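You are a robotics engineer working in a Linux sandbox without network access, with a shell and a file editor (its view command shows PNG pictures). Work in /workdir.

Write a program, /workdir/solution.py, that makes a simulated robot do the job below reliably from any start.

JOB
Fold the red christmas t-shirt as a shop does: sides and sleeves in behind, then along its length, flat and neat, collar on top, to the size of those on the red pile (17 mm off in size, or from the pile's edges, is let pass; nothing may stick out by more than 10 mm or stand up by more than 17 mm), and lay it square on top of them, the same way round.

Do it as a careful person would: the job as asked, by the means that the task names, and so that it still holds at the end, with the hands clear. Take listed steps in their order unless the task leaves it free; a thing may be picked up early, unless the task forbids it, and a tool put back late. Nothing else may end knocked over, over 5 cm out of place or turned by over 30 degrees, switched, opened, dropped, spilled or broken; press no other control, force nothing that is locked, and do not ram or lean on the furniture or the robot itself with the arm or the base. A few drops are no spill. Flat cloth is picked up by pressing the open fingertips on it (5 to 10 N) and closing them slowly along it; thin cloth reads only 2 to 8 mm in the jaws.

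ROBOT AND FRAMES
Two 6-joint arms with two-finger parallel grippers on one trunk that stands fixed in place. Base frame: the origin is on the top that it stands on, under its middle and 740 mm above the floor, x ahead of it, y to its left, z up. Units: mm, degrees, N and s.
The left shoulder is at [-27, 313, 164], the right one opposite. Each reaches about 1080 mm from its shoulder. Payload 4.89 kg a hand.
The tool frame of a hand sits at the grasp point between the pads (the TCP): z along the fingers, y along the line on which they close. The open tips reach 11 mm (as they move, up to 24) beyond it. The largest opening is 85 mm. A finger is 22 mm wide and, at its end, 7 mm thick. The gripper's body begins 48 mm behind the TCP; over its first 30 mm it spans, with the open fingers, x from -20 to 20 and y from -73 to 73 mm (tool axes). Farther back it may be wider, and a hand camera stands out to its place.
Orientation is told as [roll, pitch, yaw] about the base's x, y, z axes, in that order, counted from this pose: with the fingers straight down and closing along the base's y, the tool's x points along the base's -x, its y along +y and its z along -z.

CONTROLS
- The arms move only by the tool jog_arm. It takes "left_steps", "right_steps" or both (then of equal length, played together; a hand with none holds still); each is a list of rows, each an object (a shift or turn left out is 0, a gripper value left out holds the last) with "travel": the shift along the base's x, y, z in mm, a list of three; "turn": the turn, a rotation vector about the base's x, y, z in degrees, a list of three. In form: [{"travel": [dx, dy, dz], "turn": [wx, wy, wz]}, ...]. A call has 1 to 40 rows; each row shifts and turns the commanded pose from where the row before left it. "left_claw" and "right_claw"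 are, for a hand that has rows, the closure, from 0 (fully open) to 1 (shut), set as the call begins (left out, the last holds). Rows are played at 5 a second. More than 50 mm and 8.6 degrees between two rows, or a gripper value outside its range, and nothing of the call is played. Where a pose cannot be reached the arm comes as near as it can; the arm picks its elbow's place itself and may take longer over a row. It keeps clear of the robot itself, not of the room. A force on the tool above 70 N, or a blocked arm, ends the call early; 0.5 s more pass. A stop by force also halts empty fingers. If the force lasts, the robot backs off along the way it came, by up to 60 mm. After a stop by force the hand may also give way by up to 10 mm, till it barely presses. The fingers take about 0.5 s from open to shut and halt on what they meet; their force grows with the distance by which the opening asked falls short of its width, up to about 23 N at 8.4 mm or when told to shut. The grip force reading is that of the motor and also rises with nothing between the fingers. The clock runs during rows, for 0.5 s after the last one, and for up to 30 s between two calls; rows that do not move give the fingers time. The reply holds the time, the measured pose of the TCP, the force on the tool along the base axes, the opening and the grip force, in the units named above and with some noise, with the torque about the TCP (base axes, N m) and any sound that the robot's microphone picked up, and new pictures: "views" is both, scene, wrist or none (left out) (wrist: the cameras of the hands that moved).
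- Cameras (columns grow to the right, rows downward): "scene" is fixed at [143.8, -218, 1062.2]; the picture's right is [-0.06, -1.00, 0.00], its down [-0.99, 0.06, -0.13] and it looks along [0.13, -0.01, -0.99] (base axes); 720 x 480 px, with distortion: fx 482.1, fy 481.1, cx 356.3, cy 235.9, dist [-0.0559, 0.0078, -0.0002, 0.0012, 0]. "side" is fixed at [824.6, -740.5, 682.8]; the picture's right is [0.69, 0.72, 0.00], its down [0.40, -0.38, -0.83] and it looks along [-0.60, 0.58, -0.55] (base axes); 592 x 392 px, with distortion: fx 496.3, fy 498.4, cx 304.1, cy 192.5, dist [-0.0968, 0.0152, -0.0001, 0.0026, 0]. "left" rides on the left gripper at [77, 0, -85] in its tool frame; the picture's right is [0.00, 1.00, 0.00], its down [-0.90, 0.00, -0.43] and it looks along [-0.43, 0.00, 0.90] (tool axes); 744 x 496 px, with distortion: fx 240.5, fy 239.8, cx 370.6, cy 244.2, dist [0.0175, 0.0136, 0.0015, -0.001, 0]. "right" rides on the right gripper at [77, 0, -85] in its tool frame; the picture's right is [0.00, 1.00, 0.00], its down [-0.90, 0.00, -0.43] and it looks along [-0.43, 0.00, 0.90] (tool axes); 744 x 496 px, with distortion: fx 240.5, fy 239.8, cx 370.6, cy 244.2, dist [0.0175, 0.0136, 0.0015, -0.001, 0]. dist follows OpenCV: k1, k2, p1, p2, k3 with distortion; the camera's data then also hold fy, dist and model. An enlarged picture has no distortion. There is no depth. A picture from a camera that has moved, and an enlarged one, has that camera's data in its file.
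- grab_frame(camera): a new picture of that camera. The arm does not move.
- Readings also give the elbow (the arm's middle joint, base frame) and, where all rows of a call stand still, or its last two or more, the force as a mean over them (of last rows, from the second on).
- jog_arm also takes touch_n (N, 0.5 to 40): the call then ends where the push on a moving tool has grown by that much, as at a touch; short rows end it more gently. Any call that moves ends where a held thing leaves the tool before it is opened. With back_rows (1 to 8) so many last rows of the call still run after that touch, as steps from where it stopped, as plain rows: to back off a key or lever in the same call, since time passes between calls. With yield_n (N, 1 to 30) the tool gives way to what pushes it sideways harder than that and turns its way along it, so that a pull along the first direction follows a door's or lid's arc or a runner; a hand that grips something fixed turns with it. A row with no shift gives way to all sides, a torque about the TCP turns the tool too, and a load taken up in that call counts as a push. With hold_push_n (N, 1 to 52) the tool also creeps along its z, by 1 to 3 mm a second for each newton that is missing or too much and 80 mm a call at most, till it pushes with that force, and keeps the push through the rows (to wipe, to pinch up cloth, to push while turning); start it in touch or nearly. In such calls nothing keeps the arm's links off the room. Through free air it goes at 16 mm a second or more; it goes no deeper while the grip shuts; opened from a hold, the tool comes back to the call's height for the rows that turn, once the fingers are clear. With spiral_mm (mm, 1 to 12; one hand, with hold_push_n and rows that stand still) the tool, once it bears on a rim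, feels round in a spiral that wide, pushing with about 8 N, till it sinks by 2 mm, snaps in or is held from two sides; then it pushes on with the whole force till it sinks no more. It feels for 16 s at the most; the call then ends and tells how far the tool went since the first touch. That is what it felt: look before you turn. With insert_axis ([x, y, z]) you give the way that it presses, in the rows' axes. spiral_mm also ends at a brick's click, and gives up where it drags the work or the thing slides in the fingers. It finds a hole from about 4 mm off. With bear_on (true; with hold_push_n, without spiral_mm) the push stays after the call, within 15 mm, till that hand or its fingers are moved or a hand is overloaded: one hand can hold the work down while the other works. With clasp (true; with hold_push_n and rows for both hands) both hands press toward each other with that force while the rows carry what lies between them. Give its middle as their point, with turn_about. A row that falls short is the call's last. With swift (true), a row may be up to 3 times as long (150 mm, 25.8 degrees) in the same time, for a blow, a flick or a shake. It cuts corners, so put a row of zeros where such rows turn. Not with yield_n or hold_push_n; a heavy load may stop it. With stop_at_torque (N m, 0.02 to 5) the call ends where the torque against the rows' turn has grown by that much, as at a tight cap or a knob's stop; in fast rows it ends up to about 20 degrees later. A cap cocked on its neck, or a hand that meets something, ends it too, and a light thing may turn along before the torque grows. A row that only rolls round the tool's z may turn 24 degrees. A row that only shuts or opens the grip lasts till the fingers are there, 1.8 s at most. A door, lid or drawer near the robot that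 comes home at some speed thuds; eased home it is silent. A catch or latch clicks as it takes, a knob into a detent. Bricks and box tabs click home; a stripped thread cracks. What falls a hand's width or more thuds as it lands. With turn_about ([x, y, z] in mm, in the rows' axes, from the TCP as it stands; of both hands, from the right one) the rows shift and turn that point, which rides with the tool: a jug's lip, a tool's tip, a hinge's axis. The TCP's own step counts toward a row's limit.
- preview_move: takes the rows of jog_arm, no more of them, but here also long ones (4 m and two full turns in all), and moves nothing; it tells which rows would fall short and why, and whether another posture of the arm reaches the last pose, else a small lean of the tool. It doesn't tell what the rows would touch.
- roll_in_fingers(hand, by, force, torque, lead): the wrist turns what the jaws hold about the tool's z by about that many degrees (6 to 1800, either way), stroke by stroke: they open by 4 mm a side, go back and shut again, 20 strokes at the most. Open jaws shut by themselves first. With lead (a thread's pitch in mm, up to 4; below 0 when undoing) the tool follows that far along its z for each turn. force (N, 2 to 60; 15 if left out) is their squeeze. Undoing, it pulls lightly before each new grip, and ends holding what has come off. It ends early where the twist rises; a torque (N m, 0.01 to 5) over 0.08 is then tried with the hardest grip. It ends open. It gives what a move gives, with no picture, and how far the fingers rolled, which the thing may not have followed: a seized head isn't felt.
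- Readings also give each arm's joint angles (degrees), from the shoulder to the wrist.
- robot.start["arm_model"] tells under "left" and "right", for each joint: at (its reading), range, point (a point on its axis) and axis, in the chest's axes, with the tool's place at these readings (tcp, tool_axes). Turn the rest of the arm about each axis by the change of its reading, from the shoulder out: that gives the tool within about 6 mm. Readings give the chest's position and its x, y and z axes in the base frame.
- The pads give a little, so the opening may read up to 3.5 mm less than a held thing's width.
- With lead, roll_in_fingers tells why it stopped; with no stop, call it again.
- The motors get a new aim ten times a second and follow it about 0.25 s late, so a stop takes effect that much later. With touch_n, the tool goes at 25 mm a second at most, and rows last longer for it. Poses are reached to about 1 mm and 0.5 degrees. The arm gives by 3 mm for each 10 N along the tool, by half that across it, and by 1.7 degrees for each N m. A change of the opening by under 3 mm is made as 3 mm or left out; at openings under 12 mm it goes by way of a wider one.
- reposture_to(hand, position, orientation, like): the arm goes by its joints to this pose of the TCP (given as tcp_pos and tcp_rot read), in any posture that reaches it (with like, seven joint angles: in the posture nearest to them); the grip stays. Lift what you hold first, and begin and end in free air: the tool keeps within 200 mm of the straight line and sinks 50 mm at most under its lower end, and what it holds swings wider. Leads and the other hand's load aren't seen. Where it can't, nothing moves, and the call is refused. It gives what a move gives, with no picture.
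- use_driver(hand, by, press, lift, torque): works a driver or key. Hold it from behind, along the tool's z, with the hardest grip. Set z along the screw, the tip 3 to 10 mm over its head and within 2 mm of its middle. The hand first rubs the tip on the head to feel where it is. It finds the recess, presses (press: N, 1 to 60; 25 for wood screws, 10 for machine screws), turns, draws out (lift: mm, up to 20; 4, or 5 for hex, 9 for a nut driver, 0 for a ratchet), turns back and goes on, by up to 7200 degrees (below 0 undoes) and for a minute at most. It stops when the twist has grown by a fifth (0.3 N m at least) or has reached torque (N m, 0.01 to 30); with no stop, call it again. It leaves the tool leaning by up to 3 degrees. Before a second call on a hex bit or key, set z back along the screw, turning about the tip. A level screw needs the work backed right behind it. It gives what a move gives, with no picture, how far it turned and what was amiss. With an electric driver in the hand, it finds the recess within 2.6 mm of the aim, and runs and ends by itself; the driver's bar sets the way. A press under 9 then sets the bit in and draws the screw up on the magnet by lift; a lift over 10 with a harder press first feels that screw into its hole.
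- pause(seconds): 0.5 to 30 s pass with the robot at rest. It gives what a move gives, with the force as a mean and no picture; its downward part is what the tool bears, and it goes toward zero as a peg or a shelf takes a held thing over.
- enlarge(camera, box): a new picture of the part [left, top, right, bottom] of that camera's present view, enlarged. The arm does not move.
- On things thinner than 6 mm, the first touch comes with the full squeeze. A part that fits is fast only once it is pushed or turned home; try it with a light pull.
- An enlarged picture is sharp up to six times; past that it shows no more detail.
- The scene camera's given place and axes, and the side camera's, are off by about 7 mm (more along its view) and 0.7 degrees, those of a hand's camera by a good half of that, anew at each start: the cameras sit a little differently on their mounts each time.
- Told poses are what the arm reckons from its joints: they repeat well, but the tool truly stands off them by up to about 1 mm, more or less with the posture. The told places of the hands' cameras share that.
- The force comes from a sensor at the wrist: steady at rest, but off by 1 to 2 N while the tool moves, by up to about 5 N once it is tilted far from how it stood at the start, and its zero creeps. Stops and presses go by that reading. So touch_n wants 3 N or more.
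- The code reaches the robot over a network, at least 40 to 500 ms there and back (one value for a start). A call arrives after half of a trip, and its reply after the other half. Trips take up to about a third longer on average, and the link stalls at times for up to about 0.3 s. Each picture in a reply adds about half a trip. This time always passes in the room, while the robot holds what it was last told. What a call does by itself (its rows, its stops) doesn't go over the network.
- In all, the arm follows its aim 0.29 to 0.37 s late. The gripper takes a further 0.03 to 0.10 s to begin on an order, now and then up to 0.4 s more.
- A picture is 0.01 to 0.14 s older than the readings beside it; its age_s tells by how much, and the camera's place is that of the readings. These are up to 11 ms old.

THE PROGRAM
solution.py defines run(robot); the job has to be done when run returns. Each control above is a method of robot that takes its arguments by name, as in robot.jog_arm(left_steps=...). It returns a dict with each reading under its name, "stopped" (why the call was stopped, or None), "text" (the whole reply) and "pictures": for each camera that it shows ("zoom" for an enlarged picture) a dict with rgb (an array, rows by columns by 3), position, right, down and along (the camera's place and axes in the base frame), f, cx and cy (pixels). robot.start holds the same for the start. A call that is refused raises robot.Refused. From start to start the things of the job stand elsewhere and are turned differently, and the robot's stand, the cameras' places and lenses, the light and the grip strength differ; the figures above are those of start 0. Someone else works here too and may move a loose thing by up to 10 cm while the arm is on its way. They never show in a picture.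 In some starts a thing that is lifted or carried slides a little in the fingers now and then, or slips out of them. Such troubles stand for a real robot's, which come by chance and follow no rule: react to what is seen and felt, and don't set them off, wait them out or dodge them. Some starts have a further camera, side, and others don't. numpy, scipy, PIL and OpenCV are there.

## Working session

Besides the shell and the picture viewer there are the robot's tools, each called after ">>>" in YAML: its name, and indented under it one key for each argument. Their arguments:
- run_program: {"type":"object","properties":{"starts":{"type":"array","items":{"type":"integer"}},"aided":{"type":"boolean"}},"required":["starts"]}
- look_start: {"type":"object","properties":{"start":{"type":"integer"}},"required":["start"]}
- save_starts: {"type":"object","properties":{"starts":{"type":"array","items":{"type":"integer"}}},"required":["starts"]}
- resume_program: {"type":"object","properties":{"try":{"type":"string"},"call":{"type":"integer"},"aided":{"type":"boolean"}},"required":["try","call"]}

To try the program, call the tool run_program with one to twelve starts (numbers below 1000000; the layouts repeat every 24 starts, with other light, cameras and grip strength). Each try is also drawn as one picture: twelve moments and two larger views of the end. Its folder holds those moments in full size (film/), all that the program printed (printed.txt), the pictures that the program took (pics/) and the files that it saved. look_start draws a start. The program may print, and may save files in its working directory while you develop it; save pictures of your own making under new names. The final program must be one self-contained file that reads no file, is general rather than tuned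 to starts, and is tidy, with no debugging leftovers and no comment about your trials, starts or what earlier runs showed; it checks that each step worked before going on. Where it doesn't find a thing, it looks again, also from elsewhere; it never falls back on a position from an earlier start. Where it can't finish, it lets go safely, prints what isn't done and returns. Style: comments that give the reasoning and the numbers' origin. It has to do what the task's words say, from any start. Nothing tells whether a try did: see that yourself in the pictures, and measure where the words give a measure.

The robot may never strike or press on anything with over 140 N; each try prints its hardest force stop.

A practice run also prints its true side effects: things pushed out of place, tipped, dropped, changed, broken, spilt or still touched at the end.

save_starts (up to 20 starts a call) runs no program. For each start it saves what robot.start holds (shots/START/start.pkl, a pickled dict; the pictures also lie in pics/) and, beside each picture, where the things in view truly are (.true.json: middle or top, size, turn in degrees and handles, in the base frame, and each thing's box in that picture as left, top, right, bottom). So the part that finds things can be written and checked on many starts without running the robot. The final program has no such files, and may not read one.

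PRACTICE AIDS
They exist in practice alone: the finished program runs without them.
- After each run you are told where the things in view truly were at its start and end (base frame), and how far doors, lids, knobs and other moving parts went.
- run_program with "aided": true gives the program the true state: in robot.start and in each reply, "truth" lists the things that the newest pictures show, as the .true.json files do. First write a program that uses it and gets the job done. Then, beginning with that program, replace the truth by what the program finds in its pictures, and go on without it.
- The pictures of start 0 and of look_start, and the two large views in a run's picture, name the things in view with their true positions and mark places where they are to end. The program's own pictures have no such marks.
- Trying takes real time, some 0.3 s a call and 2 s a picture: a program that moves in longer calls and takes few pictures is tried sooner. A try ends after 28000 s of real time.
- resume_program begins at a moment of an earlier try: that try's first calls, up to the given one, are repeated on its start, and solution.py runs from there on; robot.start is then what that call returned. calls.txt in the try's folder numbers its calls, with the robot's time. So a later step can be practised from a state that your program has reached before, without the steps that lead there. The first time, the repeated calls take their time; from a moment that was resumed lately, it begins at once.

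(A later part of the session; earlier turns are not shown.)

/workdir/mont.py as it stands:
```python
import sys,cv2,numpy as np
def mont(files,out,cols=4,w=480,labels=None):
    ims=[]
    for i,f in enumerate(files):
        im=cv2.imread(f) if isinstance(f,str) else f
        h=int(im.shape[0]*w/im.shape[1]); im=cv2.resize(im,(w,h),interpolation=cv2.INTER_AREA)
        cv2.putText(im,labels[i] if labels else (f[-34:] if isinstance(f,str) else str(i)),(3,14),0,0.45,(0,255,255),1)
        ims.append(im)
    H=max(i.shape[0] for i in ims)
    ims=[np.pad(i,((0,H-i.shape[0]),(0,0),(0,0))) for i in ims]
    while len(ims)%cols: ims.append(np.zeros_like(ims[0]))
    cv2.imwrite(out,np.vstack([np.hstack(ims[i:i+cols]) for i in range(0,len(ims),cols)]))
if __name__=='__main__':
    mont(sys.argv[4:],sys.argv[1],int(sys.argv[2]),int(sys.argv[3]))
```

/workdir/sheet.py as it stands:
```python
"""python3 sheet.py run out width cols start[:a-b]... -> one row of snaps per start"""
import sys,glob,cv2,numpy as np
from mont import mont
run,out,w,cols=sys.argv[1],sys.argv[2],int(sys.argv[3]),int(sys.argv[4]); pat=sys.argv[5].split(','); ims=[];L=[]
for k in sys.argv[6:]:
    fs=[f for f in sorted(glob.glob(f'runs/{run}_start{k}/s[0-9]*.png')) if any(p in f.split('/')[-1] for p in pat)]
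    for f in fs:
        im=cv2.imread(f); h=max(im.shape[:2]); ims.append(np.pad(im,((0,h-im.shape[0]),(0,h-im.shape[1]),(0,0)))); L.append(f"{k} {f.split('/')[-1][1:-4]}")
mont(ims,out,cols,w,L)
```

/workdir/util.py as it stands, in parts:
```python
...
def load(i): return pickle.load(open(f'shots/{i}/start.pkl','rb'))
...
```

View /workdir/v/m.png

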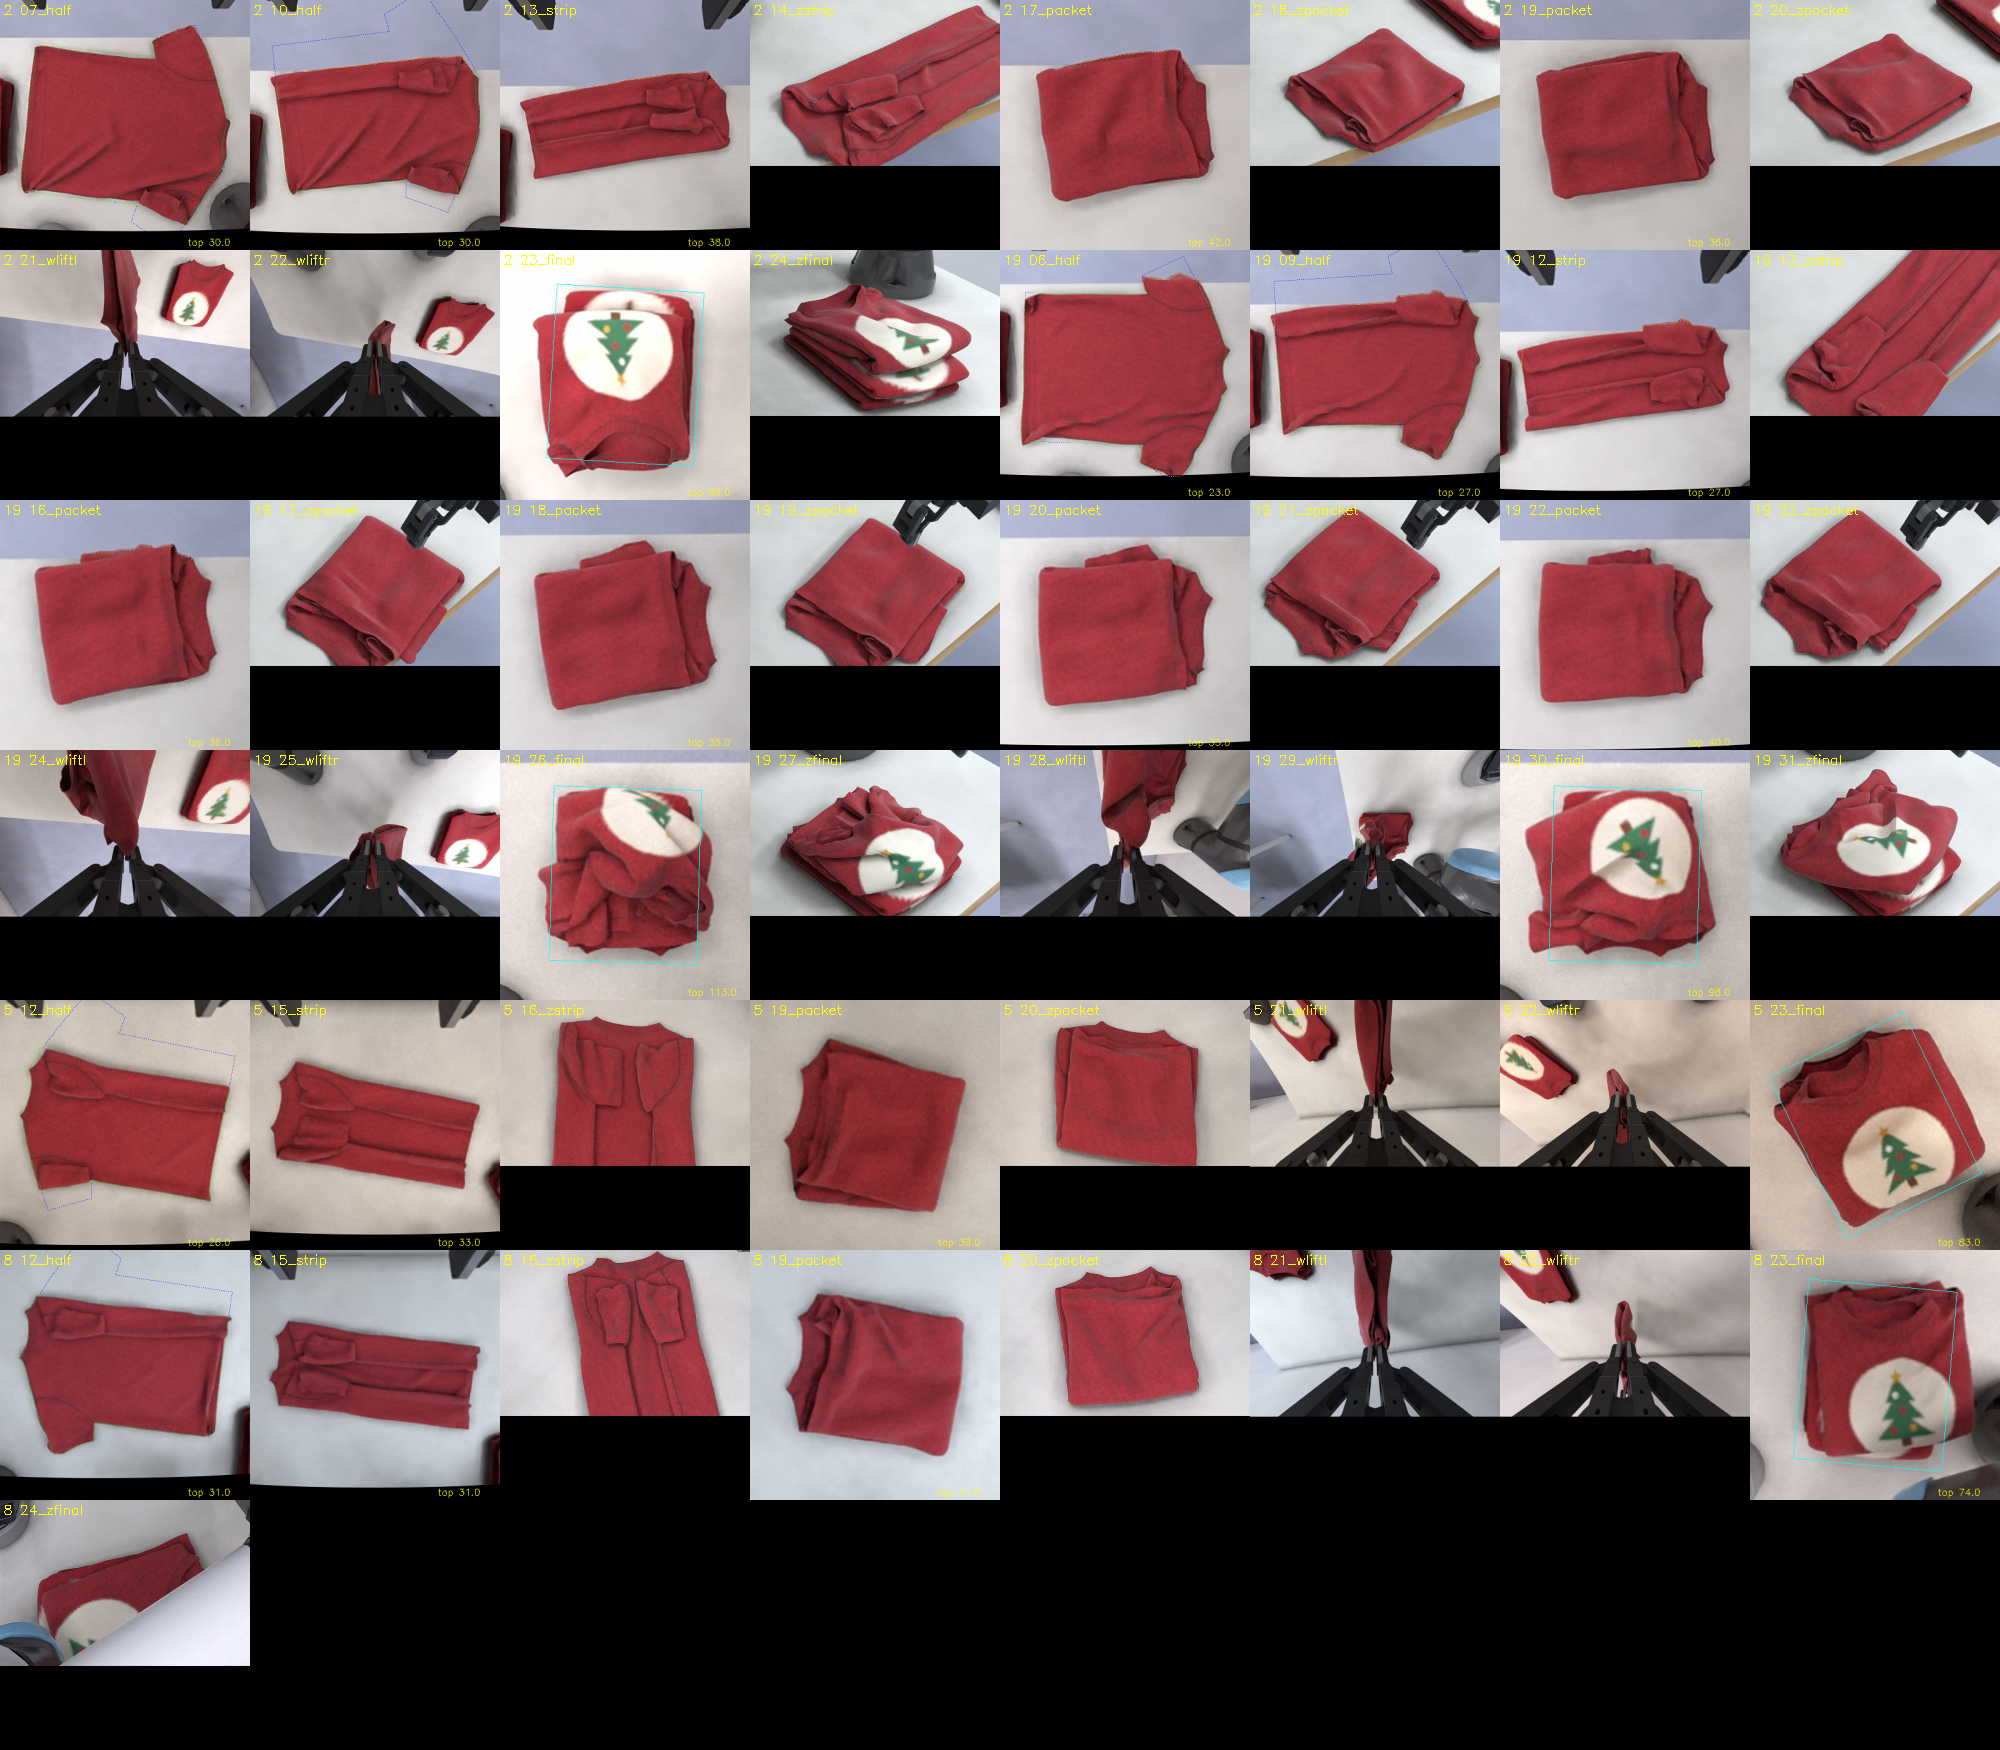

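View /workdir/v/m2.png

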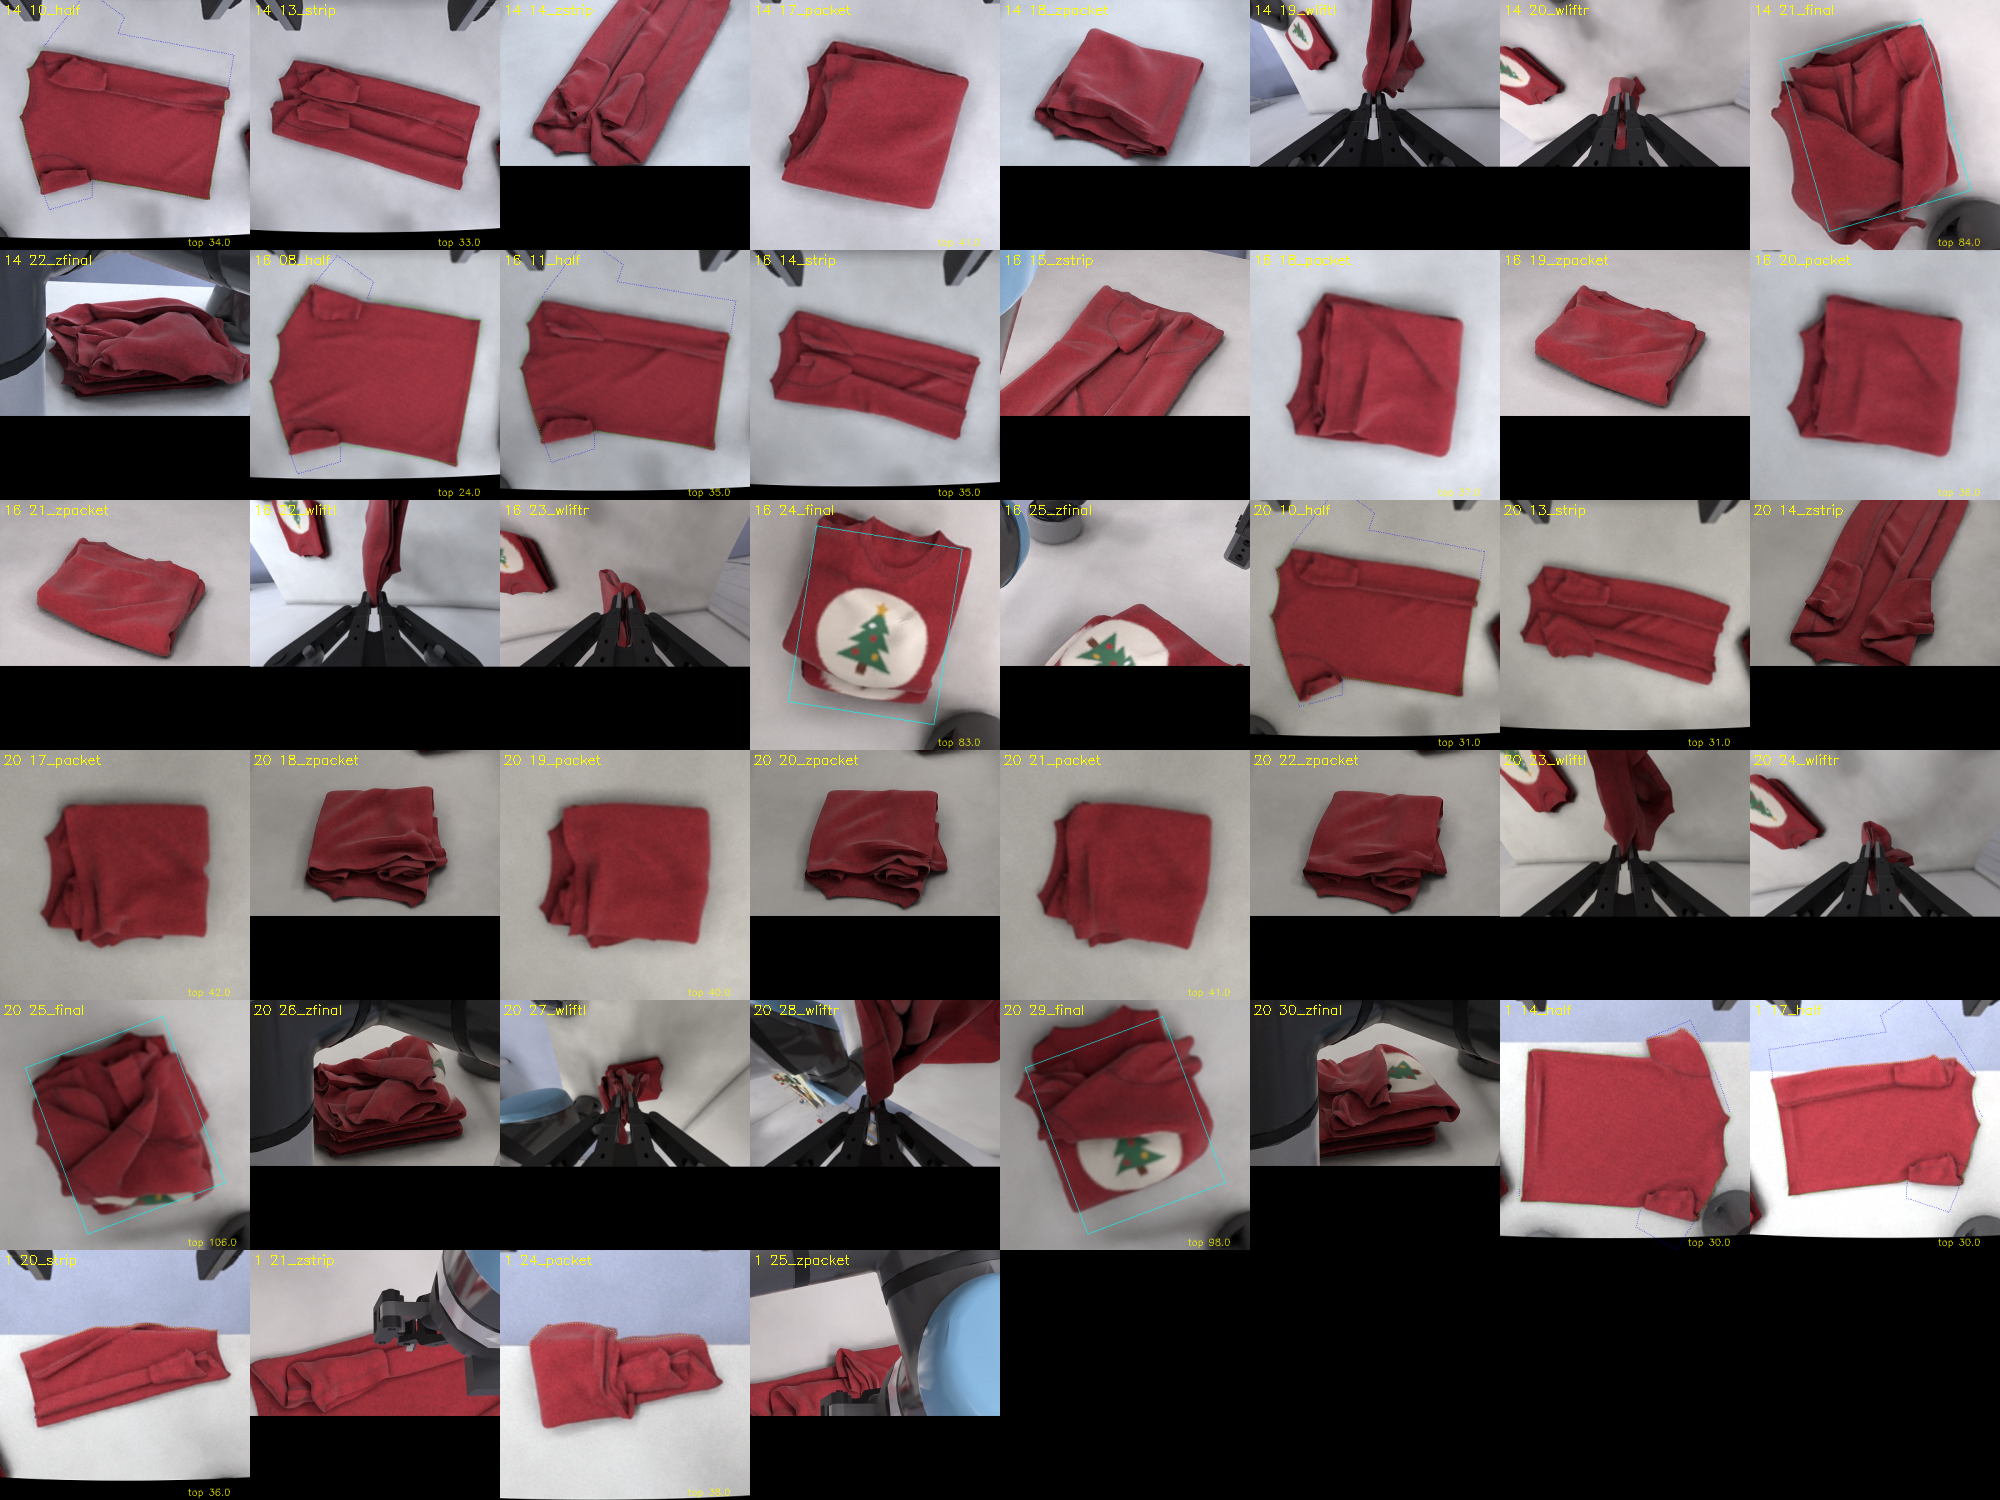

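```bash
cd /workdir && python3 mont.py v/m.png 4 500 runs/024_start2/s23_final.png runs/024_start5/s23_final.png runs/024_start8/s23_final.png runs/024_start16/s24_final.png runs/024_start2/s24_zfinal.png runs/024_start2/s20_zpacket.png runs/024_start8/s20_zpacket.png runs/024_start14/s18_zpacket.png; ls runs/024_start8 runs/024_start8/film; grep -A14 "^carry" runs/024_start8/log.txt | cut -c1-330; grep -A14 "^carry" runs/024_start14/log.txt | cut -c1-250
```

```text
runs/024_start8:
calls.txt
film
film.png
log.txt
pics
printed.txt
s01_pile.png
s02_shirt.png
s03_tail.png
s04_shirt.png
s05_shirt.png
s06_tail.png
s07_shirt.png
s08_shirt.png
s09_shirt.png
s10_trim.png
s11_trim.png
s12_half.png
s13_trim.png
s14_trim.png
s15_strip.png
s16_zstrip.png
s17_arc.png
s18_pile.png
s19_packet.png
s20_zpacket.png
s21_wliftl.png
s22_wliftr.png
s23_final.png
s24_zfinal.png
solution.py
table.pkl
w21_liftl.pkl
w22_liftr.pkl

runs/024_start8/film:
00_0s.png
01_21s.png
02_42s.png
03_69s.png
04_91s.png
05_112s.png
06_131s.png
07_159s.png
08_197s.png
09_250s.png
10_297s.png
11_321s.png
carry 17 14 27.4 [[480, 207, 0, -10, 8, -1], [326, 228, 0, -10, -8, 1]] [[34, -116, 202, 85, 5, 4], [13, -275, 202, 85, -20, 28]] [[225, -133, 50, 85, 4, 6], [204, -292, 50, 85, -22, 37]]
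   pinch/press 295.0 | [480,207,2,-10,8,-1] F[-2,0,8] 54.7/1 | [326,228,2,-10,-8,1] F[0,0,2] 54.1/0
    T [[466, 215, 17], [381, 219, 22], [355, 199, 8], [459, 172, 4]] [413, 242, 2] 0.28 35.0
   pinch/press 295.9 | [480,207,3,-10,8,-1] F[-2,0,8] 54.7/2 | [326,228,1,-10,-8,1] F[1,0,3] 54.1/1
    T [[466, 215, 17], [381, 219, 22], [355, 199, 8], [459, 172, 4]] [413, 242, 2] 0.28 35.0
   pinch/press 296.8 | [480,207,3,-10,8,-1] F[-2,0,8] 54.7/1 | [326,228,-1,-10,-8,1] F[1,0,6] 54.1/1
    T [[466, 215, 17], [381, 219, 22], [355, 199, 8], [459, 172, 4]] [413, 242, 2] 0.28 35.0
   carry/pinch 298.9 | [480,207,6,-10,8,-1] F[1,-1,8] 6.5/12 | [326,228,3,-10,-8,1] F[0,-1,7] 5.1/35
    T [[467, 214, 20], [380, 233, 21], [359, 213, 7], [461, 185, 6]] [419, 238, 15] 0.26 35.0
   lay/carry 301.9 | [456,73,257,-10,5,1] F[-1,0,1] 4.4/34 | [302,94,257,-10,-9,7] F[0,0,0] 5.1/35
    T [[441, 79, 269], [358, 92, 268], [336, 87, 242], [439, 73, 221]] [394, 100, 262] 0.1 281.0
   lay/carry 306.8 | [34,-116,252,86,5,4] F[1,0,0] 4.1/35 | [13,-275,252,85,-19,25] F[1,-1,0] 4.8/34
    T [[30, -133, 264], [18, -218, 248], [27, -243, 227], [33, -136, 215]] [11, -187, 253] 0.08 275.0
   lay/carry 310.5 | [225,-133,50,85,4,6] F[-3,0,6] 4.4/35 | [204,-292,50,85,-22,37] F[-7,-4,19] 4.8/35
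    T [[221, -150, 65], [204, -240, 60], [187, -265, 46], [177, -161, 49]] [199, -204, 61] 0.25 84.0
carry 17 14 55.2 [[482, 202, 0, -15, 14, -2], [319, 260, 0, -15, -8, -0]] [[107, -220, 194, 98, 26, 29], [170, -387, 194, 119, 36, 53]] [[285, -168, 48, 106, 5, 8], [348, -335, 48, 106, 11, 16]]
   pinch/press 335.1 | [482,202,4,-15,14,-2] F[0,0,0] 54.4/1 | [319,260,4,-15,-8,0] F[-1,1,3] 54.4/0
    T [[429, 223, 5], [355, 267, 6], [384, 202, 10], [467, 148, 14]] [414, 249, 2] 0.29 40.0
   pinch/press 336.2 | [482,202,2,-15,14,-2] F[0,1,0] 54.4/0 | [319,260,2,-15,-8,0] F[-1,1,5] 54.4/1
    T [[430, 224, 5], [355, 267, 6], [384, 202, 10], [467, 147, 12]] [414, 249, 2] 0.29 40.0
   pinch/press 337.5 | [482,202,0,-15,14,-2] F[0,0,2] 54.4/0 | [319,260,2,-15,-8,0] F[-1,1,6] 54.7/1
    T [[430, 224, 5], [355, 267, 6], [384, 202, 10], [467, 147, 10]] [414, 249, 2] 0.29 40.0
   pinch/press 338.7 | [482,202,-2,-15,14,-2] F[-2,1,6] 54.7/1 | [319,260,1,-15,-8,0] F[-1,1,6] 54.7/1
    T [[430, 224, 5], [355, 267, 6], [384, 202, 10], [467, 146, 10]] [414, 249, 2] 0.29 40.0
   carry/pinch 341.2 | [482,202,0,-15,14,-2] F[-1,-1,12] 5.9/19 | [319,260,3,-15,-8,0] F[-1,0,7] 5.6/17
    T [[442, 238, 7], [346, 273, 7], [390, 218, 10], [474, 168, 10]] [423, 255, 3] 0.26 41.0
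   lay/carry 344.4 | [450,76,249,-15,12,13] F[0,0,-2] 5.2/16 | [286,133,249,-15,0,-2] F[0,1,0] 5.2/16
    T [[416, 120, 250], [311, 145, 244], [451, 205, 6], [447, 58, 213]] [466, 110, 197] 0.19 277.0
   lay/carry 351.6 | [107,-220,244,99,20,30] F[0,-1,-1] 4.9/16 | [170,-387,244,109,37,42] F[-1,1,0] 4.3/27
    T [[90, -266, 257], [147, -370, 248], [59, -217, 6], [116, -217, 207]] [91, -208, 204] 0.13 276.0
```

View /workdir/v/m.png

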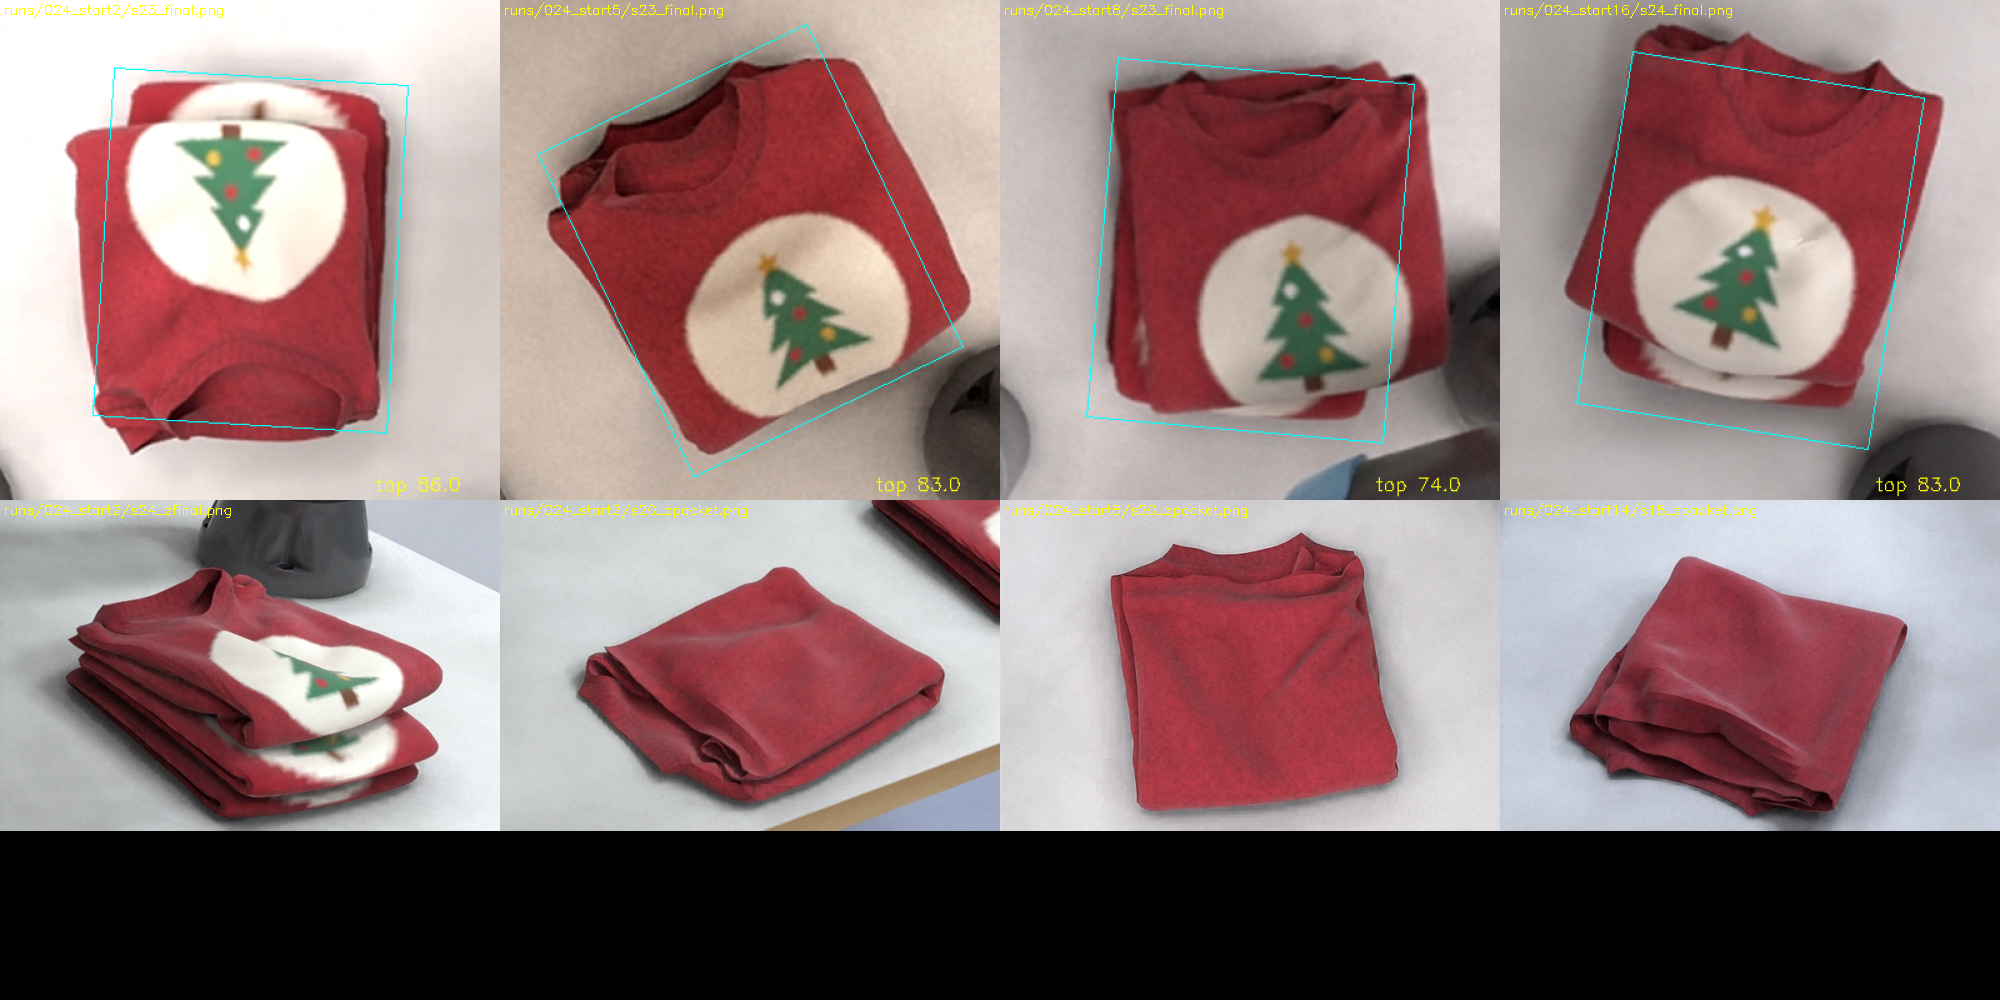

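View /workdir/runs/024_start8/film.png

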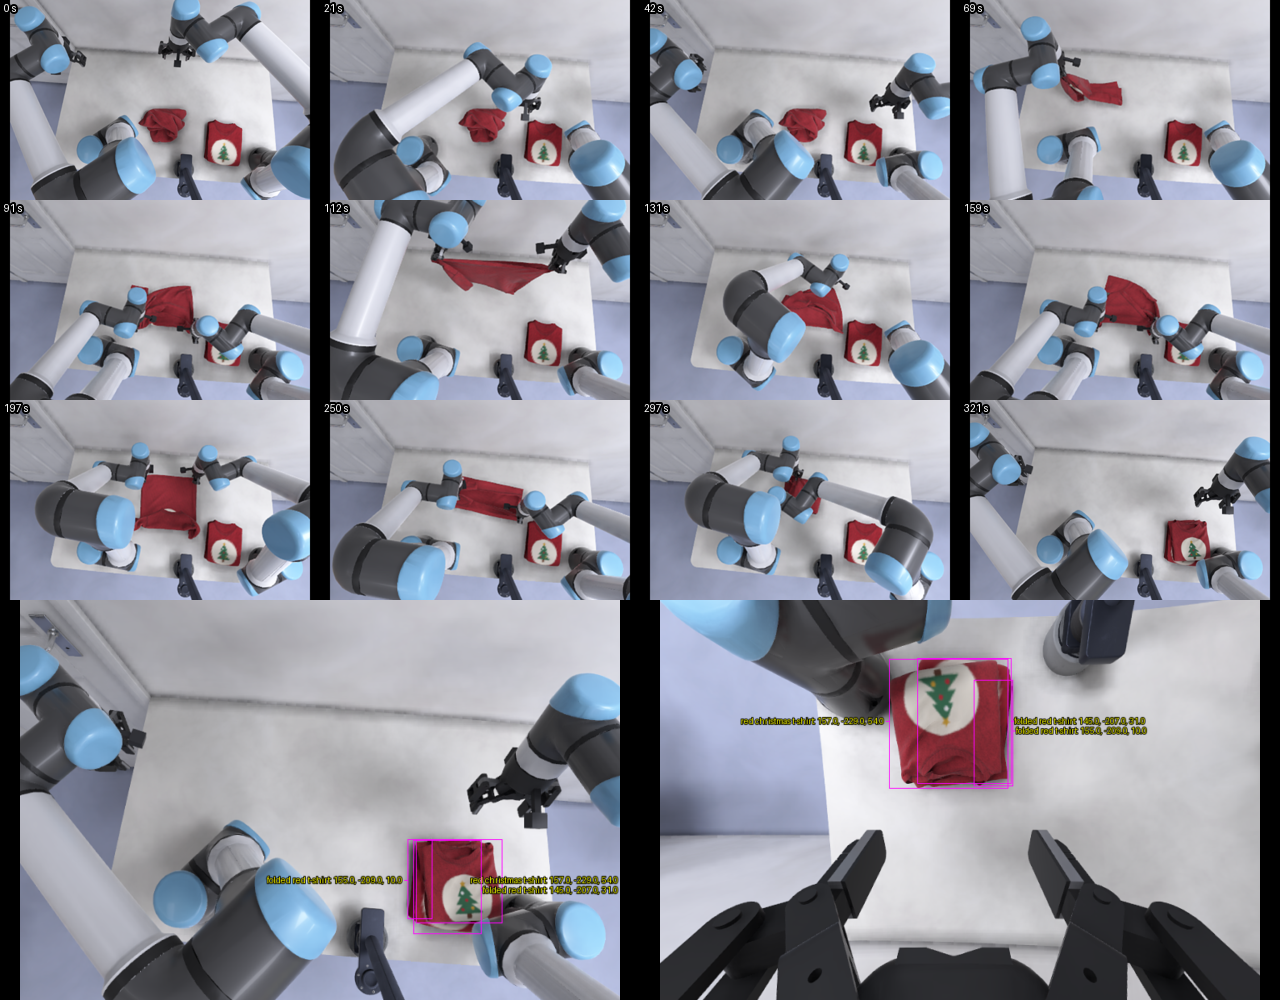

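```bash
cd /workdir && for k in 8 2 16 5; do echo == $k; grep -E "^(pile|packet)" runs/024_start$k/log.txt | tail -2 | cut -c1-120; tac runs/024_start$k/log.txt | sed '/^carry/q' | tac | awk '/^carry/{print} /carry\/pinch/{f=1} f{print}' | grep -v "^snap" | head -17| cut -c1-200; done; python3 - <<'E'
import json
t=json.load(open('/workdir/shots/8/pics/000_scene.true.json'))
for q in t['things']: print(q)
E
```

```text
== 8
pile [147.9, -206.7] -95.1 [182.2, 222.8] 37.8 [88.5, -202.6] [1.2, -59.4]
packet [189.8, 230] [211.1, 218] [94, 92, 89, 91, 92, 93] [86, 92, 91, 93, 93, 94]
carry 17 14 27.4 [[480, 207, 0, -10, 8, -1], [326, 228, 0, -10, -8, 1]] [[34, -116, 202, 85, 5, 4], [13, -275, 202, 85, -20, 28]] [[225, -133, 50, 85, 4, 6], [204, -292, 50, 85, -22, 37]]
   carry/pinch 298.9 | [480,207,6,-10,8,-1] F[1,-1,8] 6.5/12 | [326,228,3,-10,-8,1] F[0,-1,7] 5.1/35
    T [[467, 214, 20], [380, 233, 21], [359, 213, 7], [461, 185, 6]] [419, 238, 15] 0.26 35.0
   lay/carry 301.9 | [456,73,257,-10,5,1] F[-1,0,1] 4.4/34 | [302,94,257,-10,-9,7] F[0,0,0] 5.1/35
    T [[441, 79, 269], [358, 92, 268], [336, 87, 242], [439, 73, 221]] [394, 100, 262] 0.1 281.0
   lay/carry 306.8 | [34,-116,252,86,5,4] F[1,0,0] 4.1/35 | [13,-275,252,85,-19,25] F[1,-1,0] 4.8/34
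    T [[30, -133, 264], [18, -218, 248], [27, -243, 227], [33, -136, 215]] [11, -187, 253] 0.08 275.0
   lay/carry 310.5 | [225,-133,50,85,4,6] F[-3,0,6] 4.4/35 | [204,-292,50,85,-22,37] F[-7,-4,19] 4.8/35
    T [[221, -150, 65], [204, -240, 60], [187, -265, 46], [177, -161, 49]] [199, -204, 61] 0.25 84.0
   carry/release 312.9 | [225,-133,50,85,4,6] F[0,0,1] 30.3/0 | [204,-292,50,85,-22,37] F[0,-2,4] 30.3/0
    T [[224, -152, 74], [206, -239, 61], [184, -265, 47], [176, -162, 49]] [193, -206, 63] 0.26 86.0
   carry/release 315.4 | [279,-138,100,85,4,6] F[0,0,1] 30.3/0 | [258,-297,100,85,-22,39] F[0,-2,0] 29.9/0
    T [[251, -155, 63], [248, -238, 57], [220, -268, 51], [181, -164, 50]] [241, -211, 64] 0.27 74.0
   inspect/look 320.6 | [342,567,260,85,3,0] F[1,-1,1] 30.3/0 | [271,-203,300,0,17,1] F[-1,0,1] 85.3/0
    T [[251, -155, 63], [248, -238, 57], [220, -268, 51], [181, -164, 50]] [241, -211, 64] 0.27 74.0
inspect [7.8, -2, 42.6, 14.9] [[37.2, 13.3]]
TRUTH corners [[-55, -98], [131, -56], [75, 133], [-100, 97]] thick 32.0 neck [-4.4, 96] pile err [-0.6, 2.8] -0.1
== 2
packet [182.3, 230.3] [206.6, 222.4] [87, 89, 91, 91, 90, 88] [89, 90, 88, 86, 88, 89]
packet [182.9, 230.1] [207, 223.4] [83, 85, 88, 90, 91, 89] [88, 89, 90, 90, 90, 90]
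carry 17 14 4.4 [[422, -212, 0, 8, 5, 1], [277, -249, 0, 8, 2, 1]] [[404, 242, 203, 86, 8, -2], [378, 90, 203, 86, -1, -0]] [[212, 254, 49, 86, 14, -8], [186, 102, 49, 86, -1, -0]]
   carry/pinch 284.0 | [422,-212,3,8,9,1] F[-1,-1,6] 6.8/18 | [277,-249,4,8,5,1] F[1,0,7] 6.5/17
    T [[337, -235, 15], [392, -230, 18], [398, -190, 10], [345, -205, 17]] [338, -255, 9] 0.24 38.0
   lay/carry 286.9 | [402,-76,258,8,10,2] F[-2,0,-1] 6.5/17 | [257,-114,258,8,2,5] F[1,0,0] 5.0/14
    T [[315, -97, 259], [370, -91, 267], [380, -70, 221], [324, -88, 219]] [316, -117, 257] 0.09 289.0
   lay/carry 290.7 | [404,242,253,86,8,-1] F[-1,-1,-1] 6.1/17 | [378,90,253,86,-1,0] F[0,0,0] 5.0/14
    T [[383, 154, 252], [408, 206, 256], [389, 225, 212], [380, 166, 212]] [403, 146, 251] 0.09 280.0
   lay/carry 294.4 | [212,254,49,86,14,-8] F[3,-2,9] 6.5/17 | [186,102,49,86,-1,0] F[3,0,4] 5.8/15
    T [[191, 168, 54], [214, 220, 61], [252, 235, 49], [238, 176, 53]] [214, 160, 61] 0.21 93.0
   carry/release 296.9 | [212,254,49,86,14,-8] F[-2,0,1] 29.9/0 | [186,102,49,86,-1,0] F[0,0,1] 30.2/0
    T [[192, 169, 50], [205, 222, 60], [255, 233, 48], [240, 177, 52]] [217, 162, 65] 0.23 92.0
   carry/release 299.5 | [157,258,99,87,28,-17] F[-2,0,0] 30.2/0 | [131,106,99,86,-3,-2] F[0,-1,0] 30.2/0
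    T [[177, 167, 48], [161, 219, 55], [218, 241, 50], [222, 180, 53]] [148, 169, 59] 0.25 86.0
   inspect/look 304.5 | [381,174,300,0,15,0] F[-1,0,0] 85.3/0 | [340,-567,260,86,8,4] F[0,0,1] 30.2/0
    T [[177, 167, 48], [161, 219, 55], [218, 241, 50], [222, 180, 53]] [148, 169, 59] 0.25 86.0
inspect [-1.9, -1.5, 30.7, 26.3] [[11.7, 8.9]]
TRUTH corners [[-65, -82], [118, -60], [65, 130], [-90, 100]] thick 44.0 neck [-14, 114.3] pile err [-0.5, -2.8] 0.42
== 16
packet [194.9, 225.5] [216.2, 208.3] [97, 96, 92, 94, 96, 97] [88, 90, 91, 91, 95, 96]
packet [197.3, 223.8] [212.5, 193.7] [97, 96, 93, 94, 96, 96] [88, 90, 91, 91, 94, 98]
carry 17 14 36.0 [[490, 187, 0, -8, 8, -1], [331, 229, 0, -8, -6, 0]] [[153, -170, 179, 81, -2, 13], [146, -339, 179, 84, 40, 42]] [[323, -197, 45, 81, -1, 6], [316, -366, 45, 81, 11, 13]]
   carry/pinch 322.6 | [490,187,2,-8,8,-1] F[2,-1,11] 9.1/27 | [331,229,1,-8,-7,0] F[0,-2,8] 6.5/11
    T [[462, 211, 28], [375, 240, 24], [416, 199, 5], [444, 181, 4]] [402, 237, 23] 0.24 50.0
   lay/carry 325.5 | [472,67,234,-9,9,13] F[0,0,0] 8.8/27 | [313,109,234,-8,-1,-2] F[1,-1,0] 6.0/10
    T [[438, 93, 249], [362, 112, 247], [399, 86, 214], [430, 82, 209]] [384, 116, 245] 0.12 272.0
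   lay/carry 330.8 | [153,-170,229,79,-3,16] F[2,-2,0] 8.3/27 | [146,-339,229,81,40,33] F[0,2,1] 4.7/26
    T [[132, -205, 247], [142, -293, 229], [132, -249, 182], [137, -218, 207]] [133, -269, 250] 0.09 267.0
   lay/carry 334.3 | [323,-197,45,81,-1,6] F[-6,1,15] 8.8/27 | [316,-366,45,81,11,13] F[-8,1,19] 6.0/27
    T [[305, -238, 73], [317, -317, 60], [261, -265, 74], [288, -242, 58]] [300, -299, 74] 0.21 90.0
   carry/release 336.8 | [323,-197,45,81,-1,6] F[1,0,1] 30.4/0 | [316,-366,45,81,11,13] F[1,-1,1] 29.9/0
    T [[314, -246, 79], [327, -316, 54], [260, -264, 74], [289, -245, 60]] [290, -299, 80] 0.22 92.0
   carry/release 339.2 | [378,-206,95,81,-1,6] F[1,0,0] 29.9/0 | [370,-375,95,81,11,13] F[1,-1,0] 29.9/0
    T [[399, -262, 56], [363, -322, 53], [296, -263, 73], [334, -248, 65]] [389, -312, 60] 0.26 86.0
   inspect/look 343.9 | [346,568,260,81,2,0] F[1,-1,1] 29.9/0 | [385,-274,300,0,15,0] F[1,-2,0] 85.3/0
    T [[400, -264, 52], [363, -322, 52], [296, -263, 73], [334, -248, 66]] [389, -311, 55] 0.26 83.0
inspect [22.8, -15.9, 17.5, 26.7] [[-4.7, 34.7]]
TRUTH corners [[80, -71], [99, 108], [-85, 125], [-112, -54]] thick 41.0 neck [13.2, 115] pile err [-2.5, -8.7] 0.99
== 5
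pile [210, -219.9] -64.2 [183.1, 221.7] 31.1 [159.1, -247.6] [2.8, -57.9]
packet [222, 221.7] [197.8, 203.3] [87, 93, 97, 103, 106, 111] [100, 100, 100, 104, 108, 109]
carry 17 14 71.9 [[473, 191, 0, -13, 5, -1], [289, 229, 0, -13, -4, 0]] [[62, -184, 182, 101, 30, 22], [141, -361, 182, 120, 56, 56]] [[221, -107, 43, 114, 14, 7], [301, -284, 43, 116, 14, 17]]
   carry/pinch 331.6 | [473,191,2,-13,6,-1] F[0,-1,9] 6.8/10 | [289,229,1,-13,-4,0] F[1,-1,10] 8.0/8
    T [[431, 213, 6], [345, 240, 14], [362, 209, 5], [427, 184, 4]] [396, 231, 22] 0.27 39.0
   lay/carry 334.5 | [445,72,237,-14,10,9] F[-1,0,-1] 6.0/9 | [261,110,237,-13,2,0] F[0,0,-1] 7.2/5
    T [[401, 87, 232], [316, 114, 245], [339, 88, 213], [401, 80, 209]] [365, 109, 255] 0.11 270.0
   lay/carry 341.4 | [62,-184,232,101,28,20] F[-1,-2,0] 4.8/31 | [141,-361,232,117,50,45] F[-1,5,1] 4.5/32
    T [[73, -233, 233], [104, -302, 230], [108, -289, 191], [77, -236, 203]] [98, -266, 255] 0.1 261.0
   lay/carry 345.4 | [221,-107,43,114,14,7] F[-7,-4,15] 6.0/31 | [301,-284,43,116,14,17] F[-4,-1,11] 4.5/32
    T [[241, -161, 60], [273, -225, 58], [233, -231, 53], [208, -175, 57]] [264, -189, 71] 0.25 89.0
   carry/release 347.9 | [221,-107,43,114,14,7] F[-1,-1,0] 30.0/0 | [301,-284,43,116,14,17] F[0,1,2] 30.0/0
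    T [[244, -161, 62], [273, -222, 59], [233, -228, 54], [208, -175, 59]] [266, -188, 74] 0.27 89.0
   carry/release 350.4 | [271,-83,93,114,14,7] F[-1,-1,-1] 30.0/0 | [350,-260,93,116,14,17] F[0,0,0] 30.0/0
    T [[259, -154, 62], [282, -217, 58], [239, -226, 53], [213, -175, 60]] [281, -176, 48] 0.29 83.0
   inspect/look 355.3 | [341,567,260,100,2,0] F[0,0,0] 30.0/0 | [325,-220,300,0,15,0] F[0,1,0] 85.2/0
    T [[259, -154, 62], [282, -217, 58], [239, -226, 53], [213, -175, 60]] [281, -176, 48] 0.29 83.0
inspect [20.2, -2.5, 27.3, 1.5] [[8.1, 4.5]]
TRUTH corners [[-86, -100], [100, -95], [107, 78], [-90, 97]] thick 41.0 neck [-10, 81.2] pile err [-4.6, -2.1] -2.2
{'name': 'red christmas t-shirt', 'centre': [227.0, 110.0, 26.0], 'corners': [[124.0, 166.0, 5.0], [151.0, 45.0, 31.0], [307.0, 1.0, 7.0], [281.0, 211.0, 8.0]], 'top_z': 73.0, 'own_corners': [[243.0, 100.0, 1.0], [221.0, 163.0, 1.0], [206.0, 202.0, 5.0], [278.0, 25.0, 1.0]], 'lies_open': 0.24, 'neck': [248.0, 223.0, 1.0], 'box': [308, 260, 423, 342]}
```

```bash
cd /workdir && python3 sheet.py 024 v/m.png 330 6 trim,arc,_strip 5 14 16 20 2
```

```text
(no output)
```

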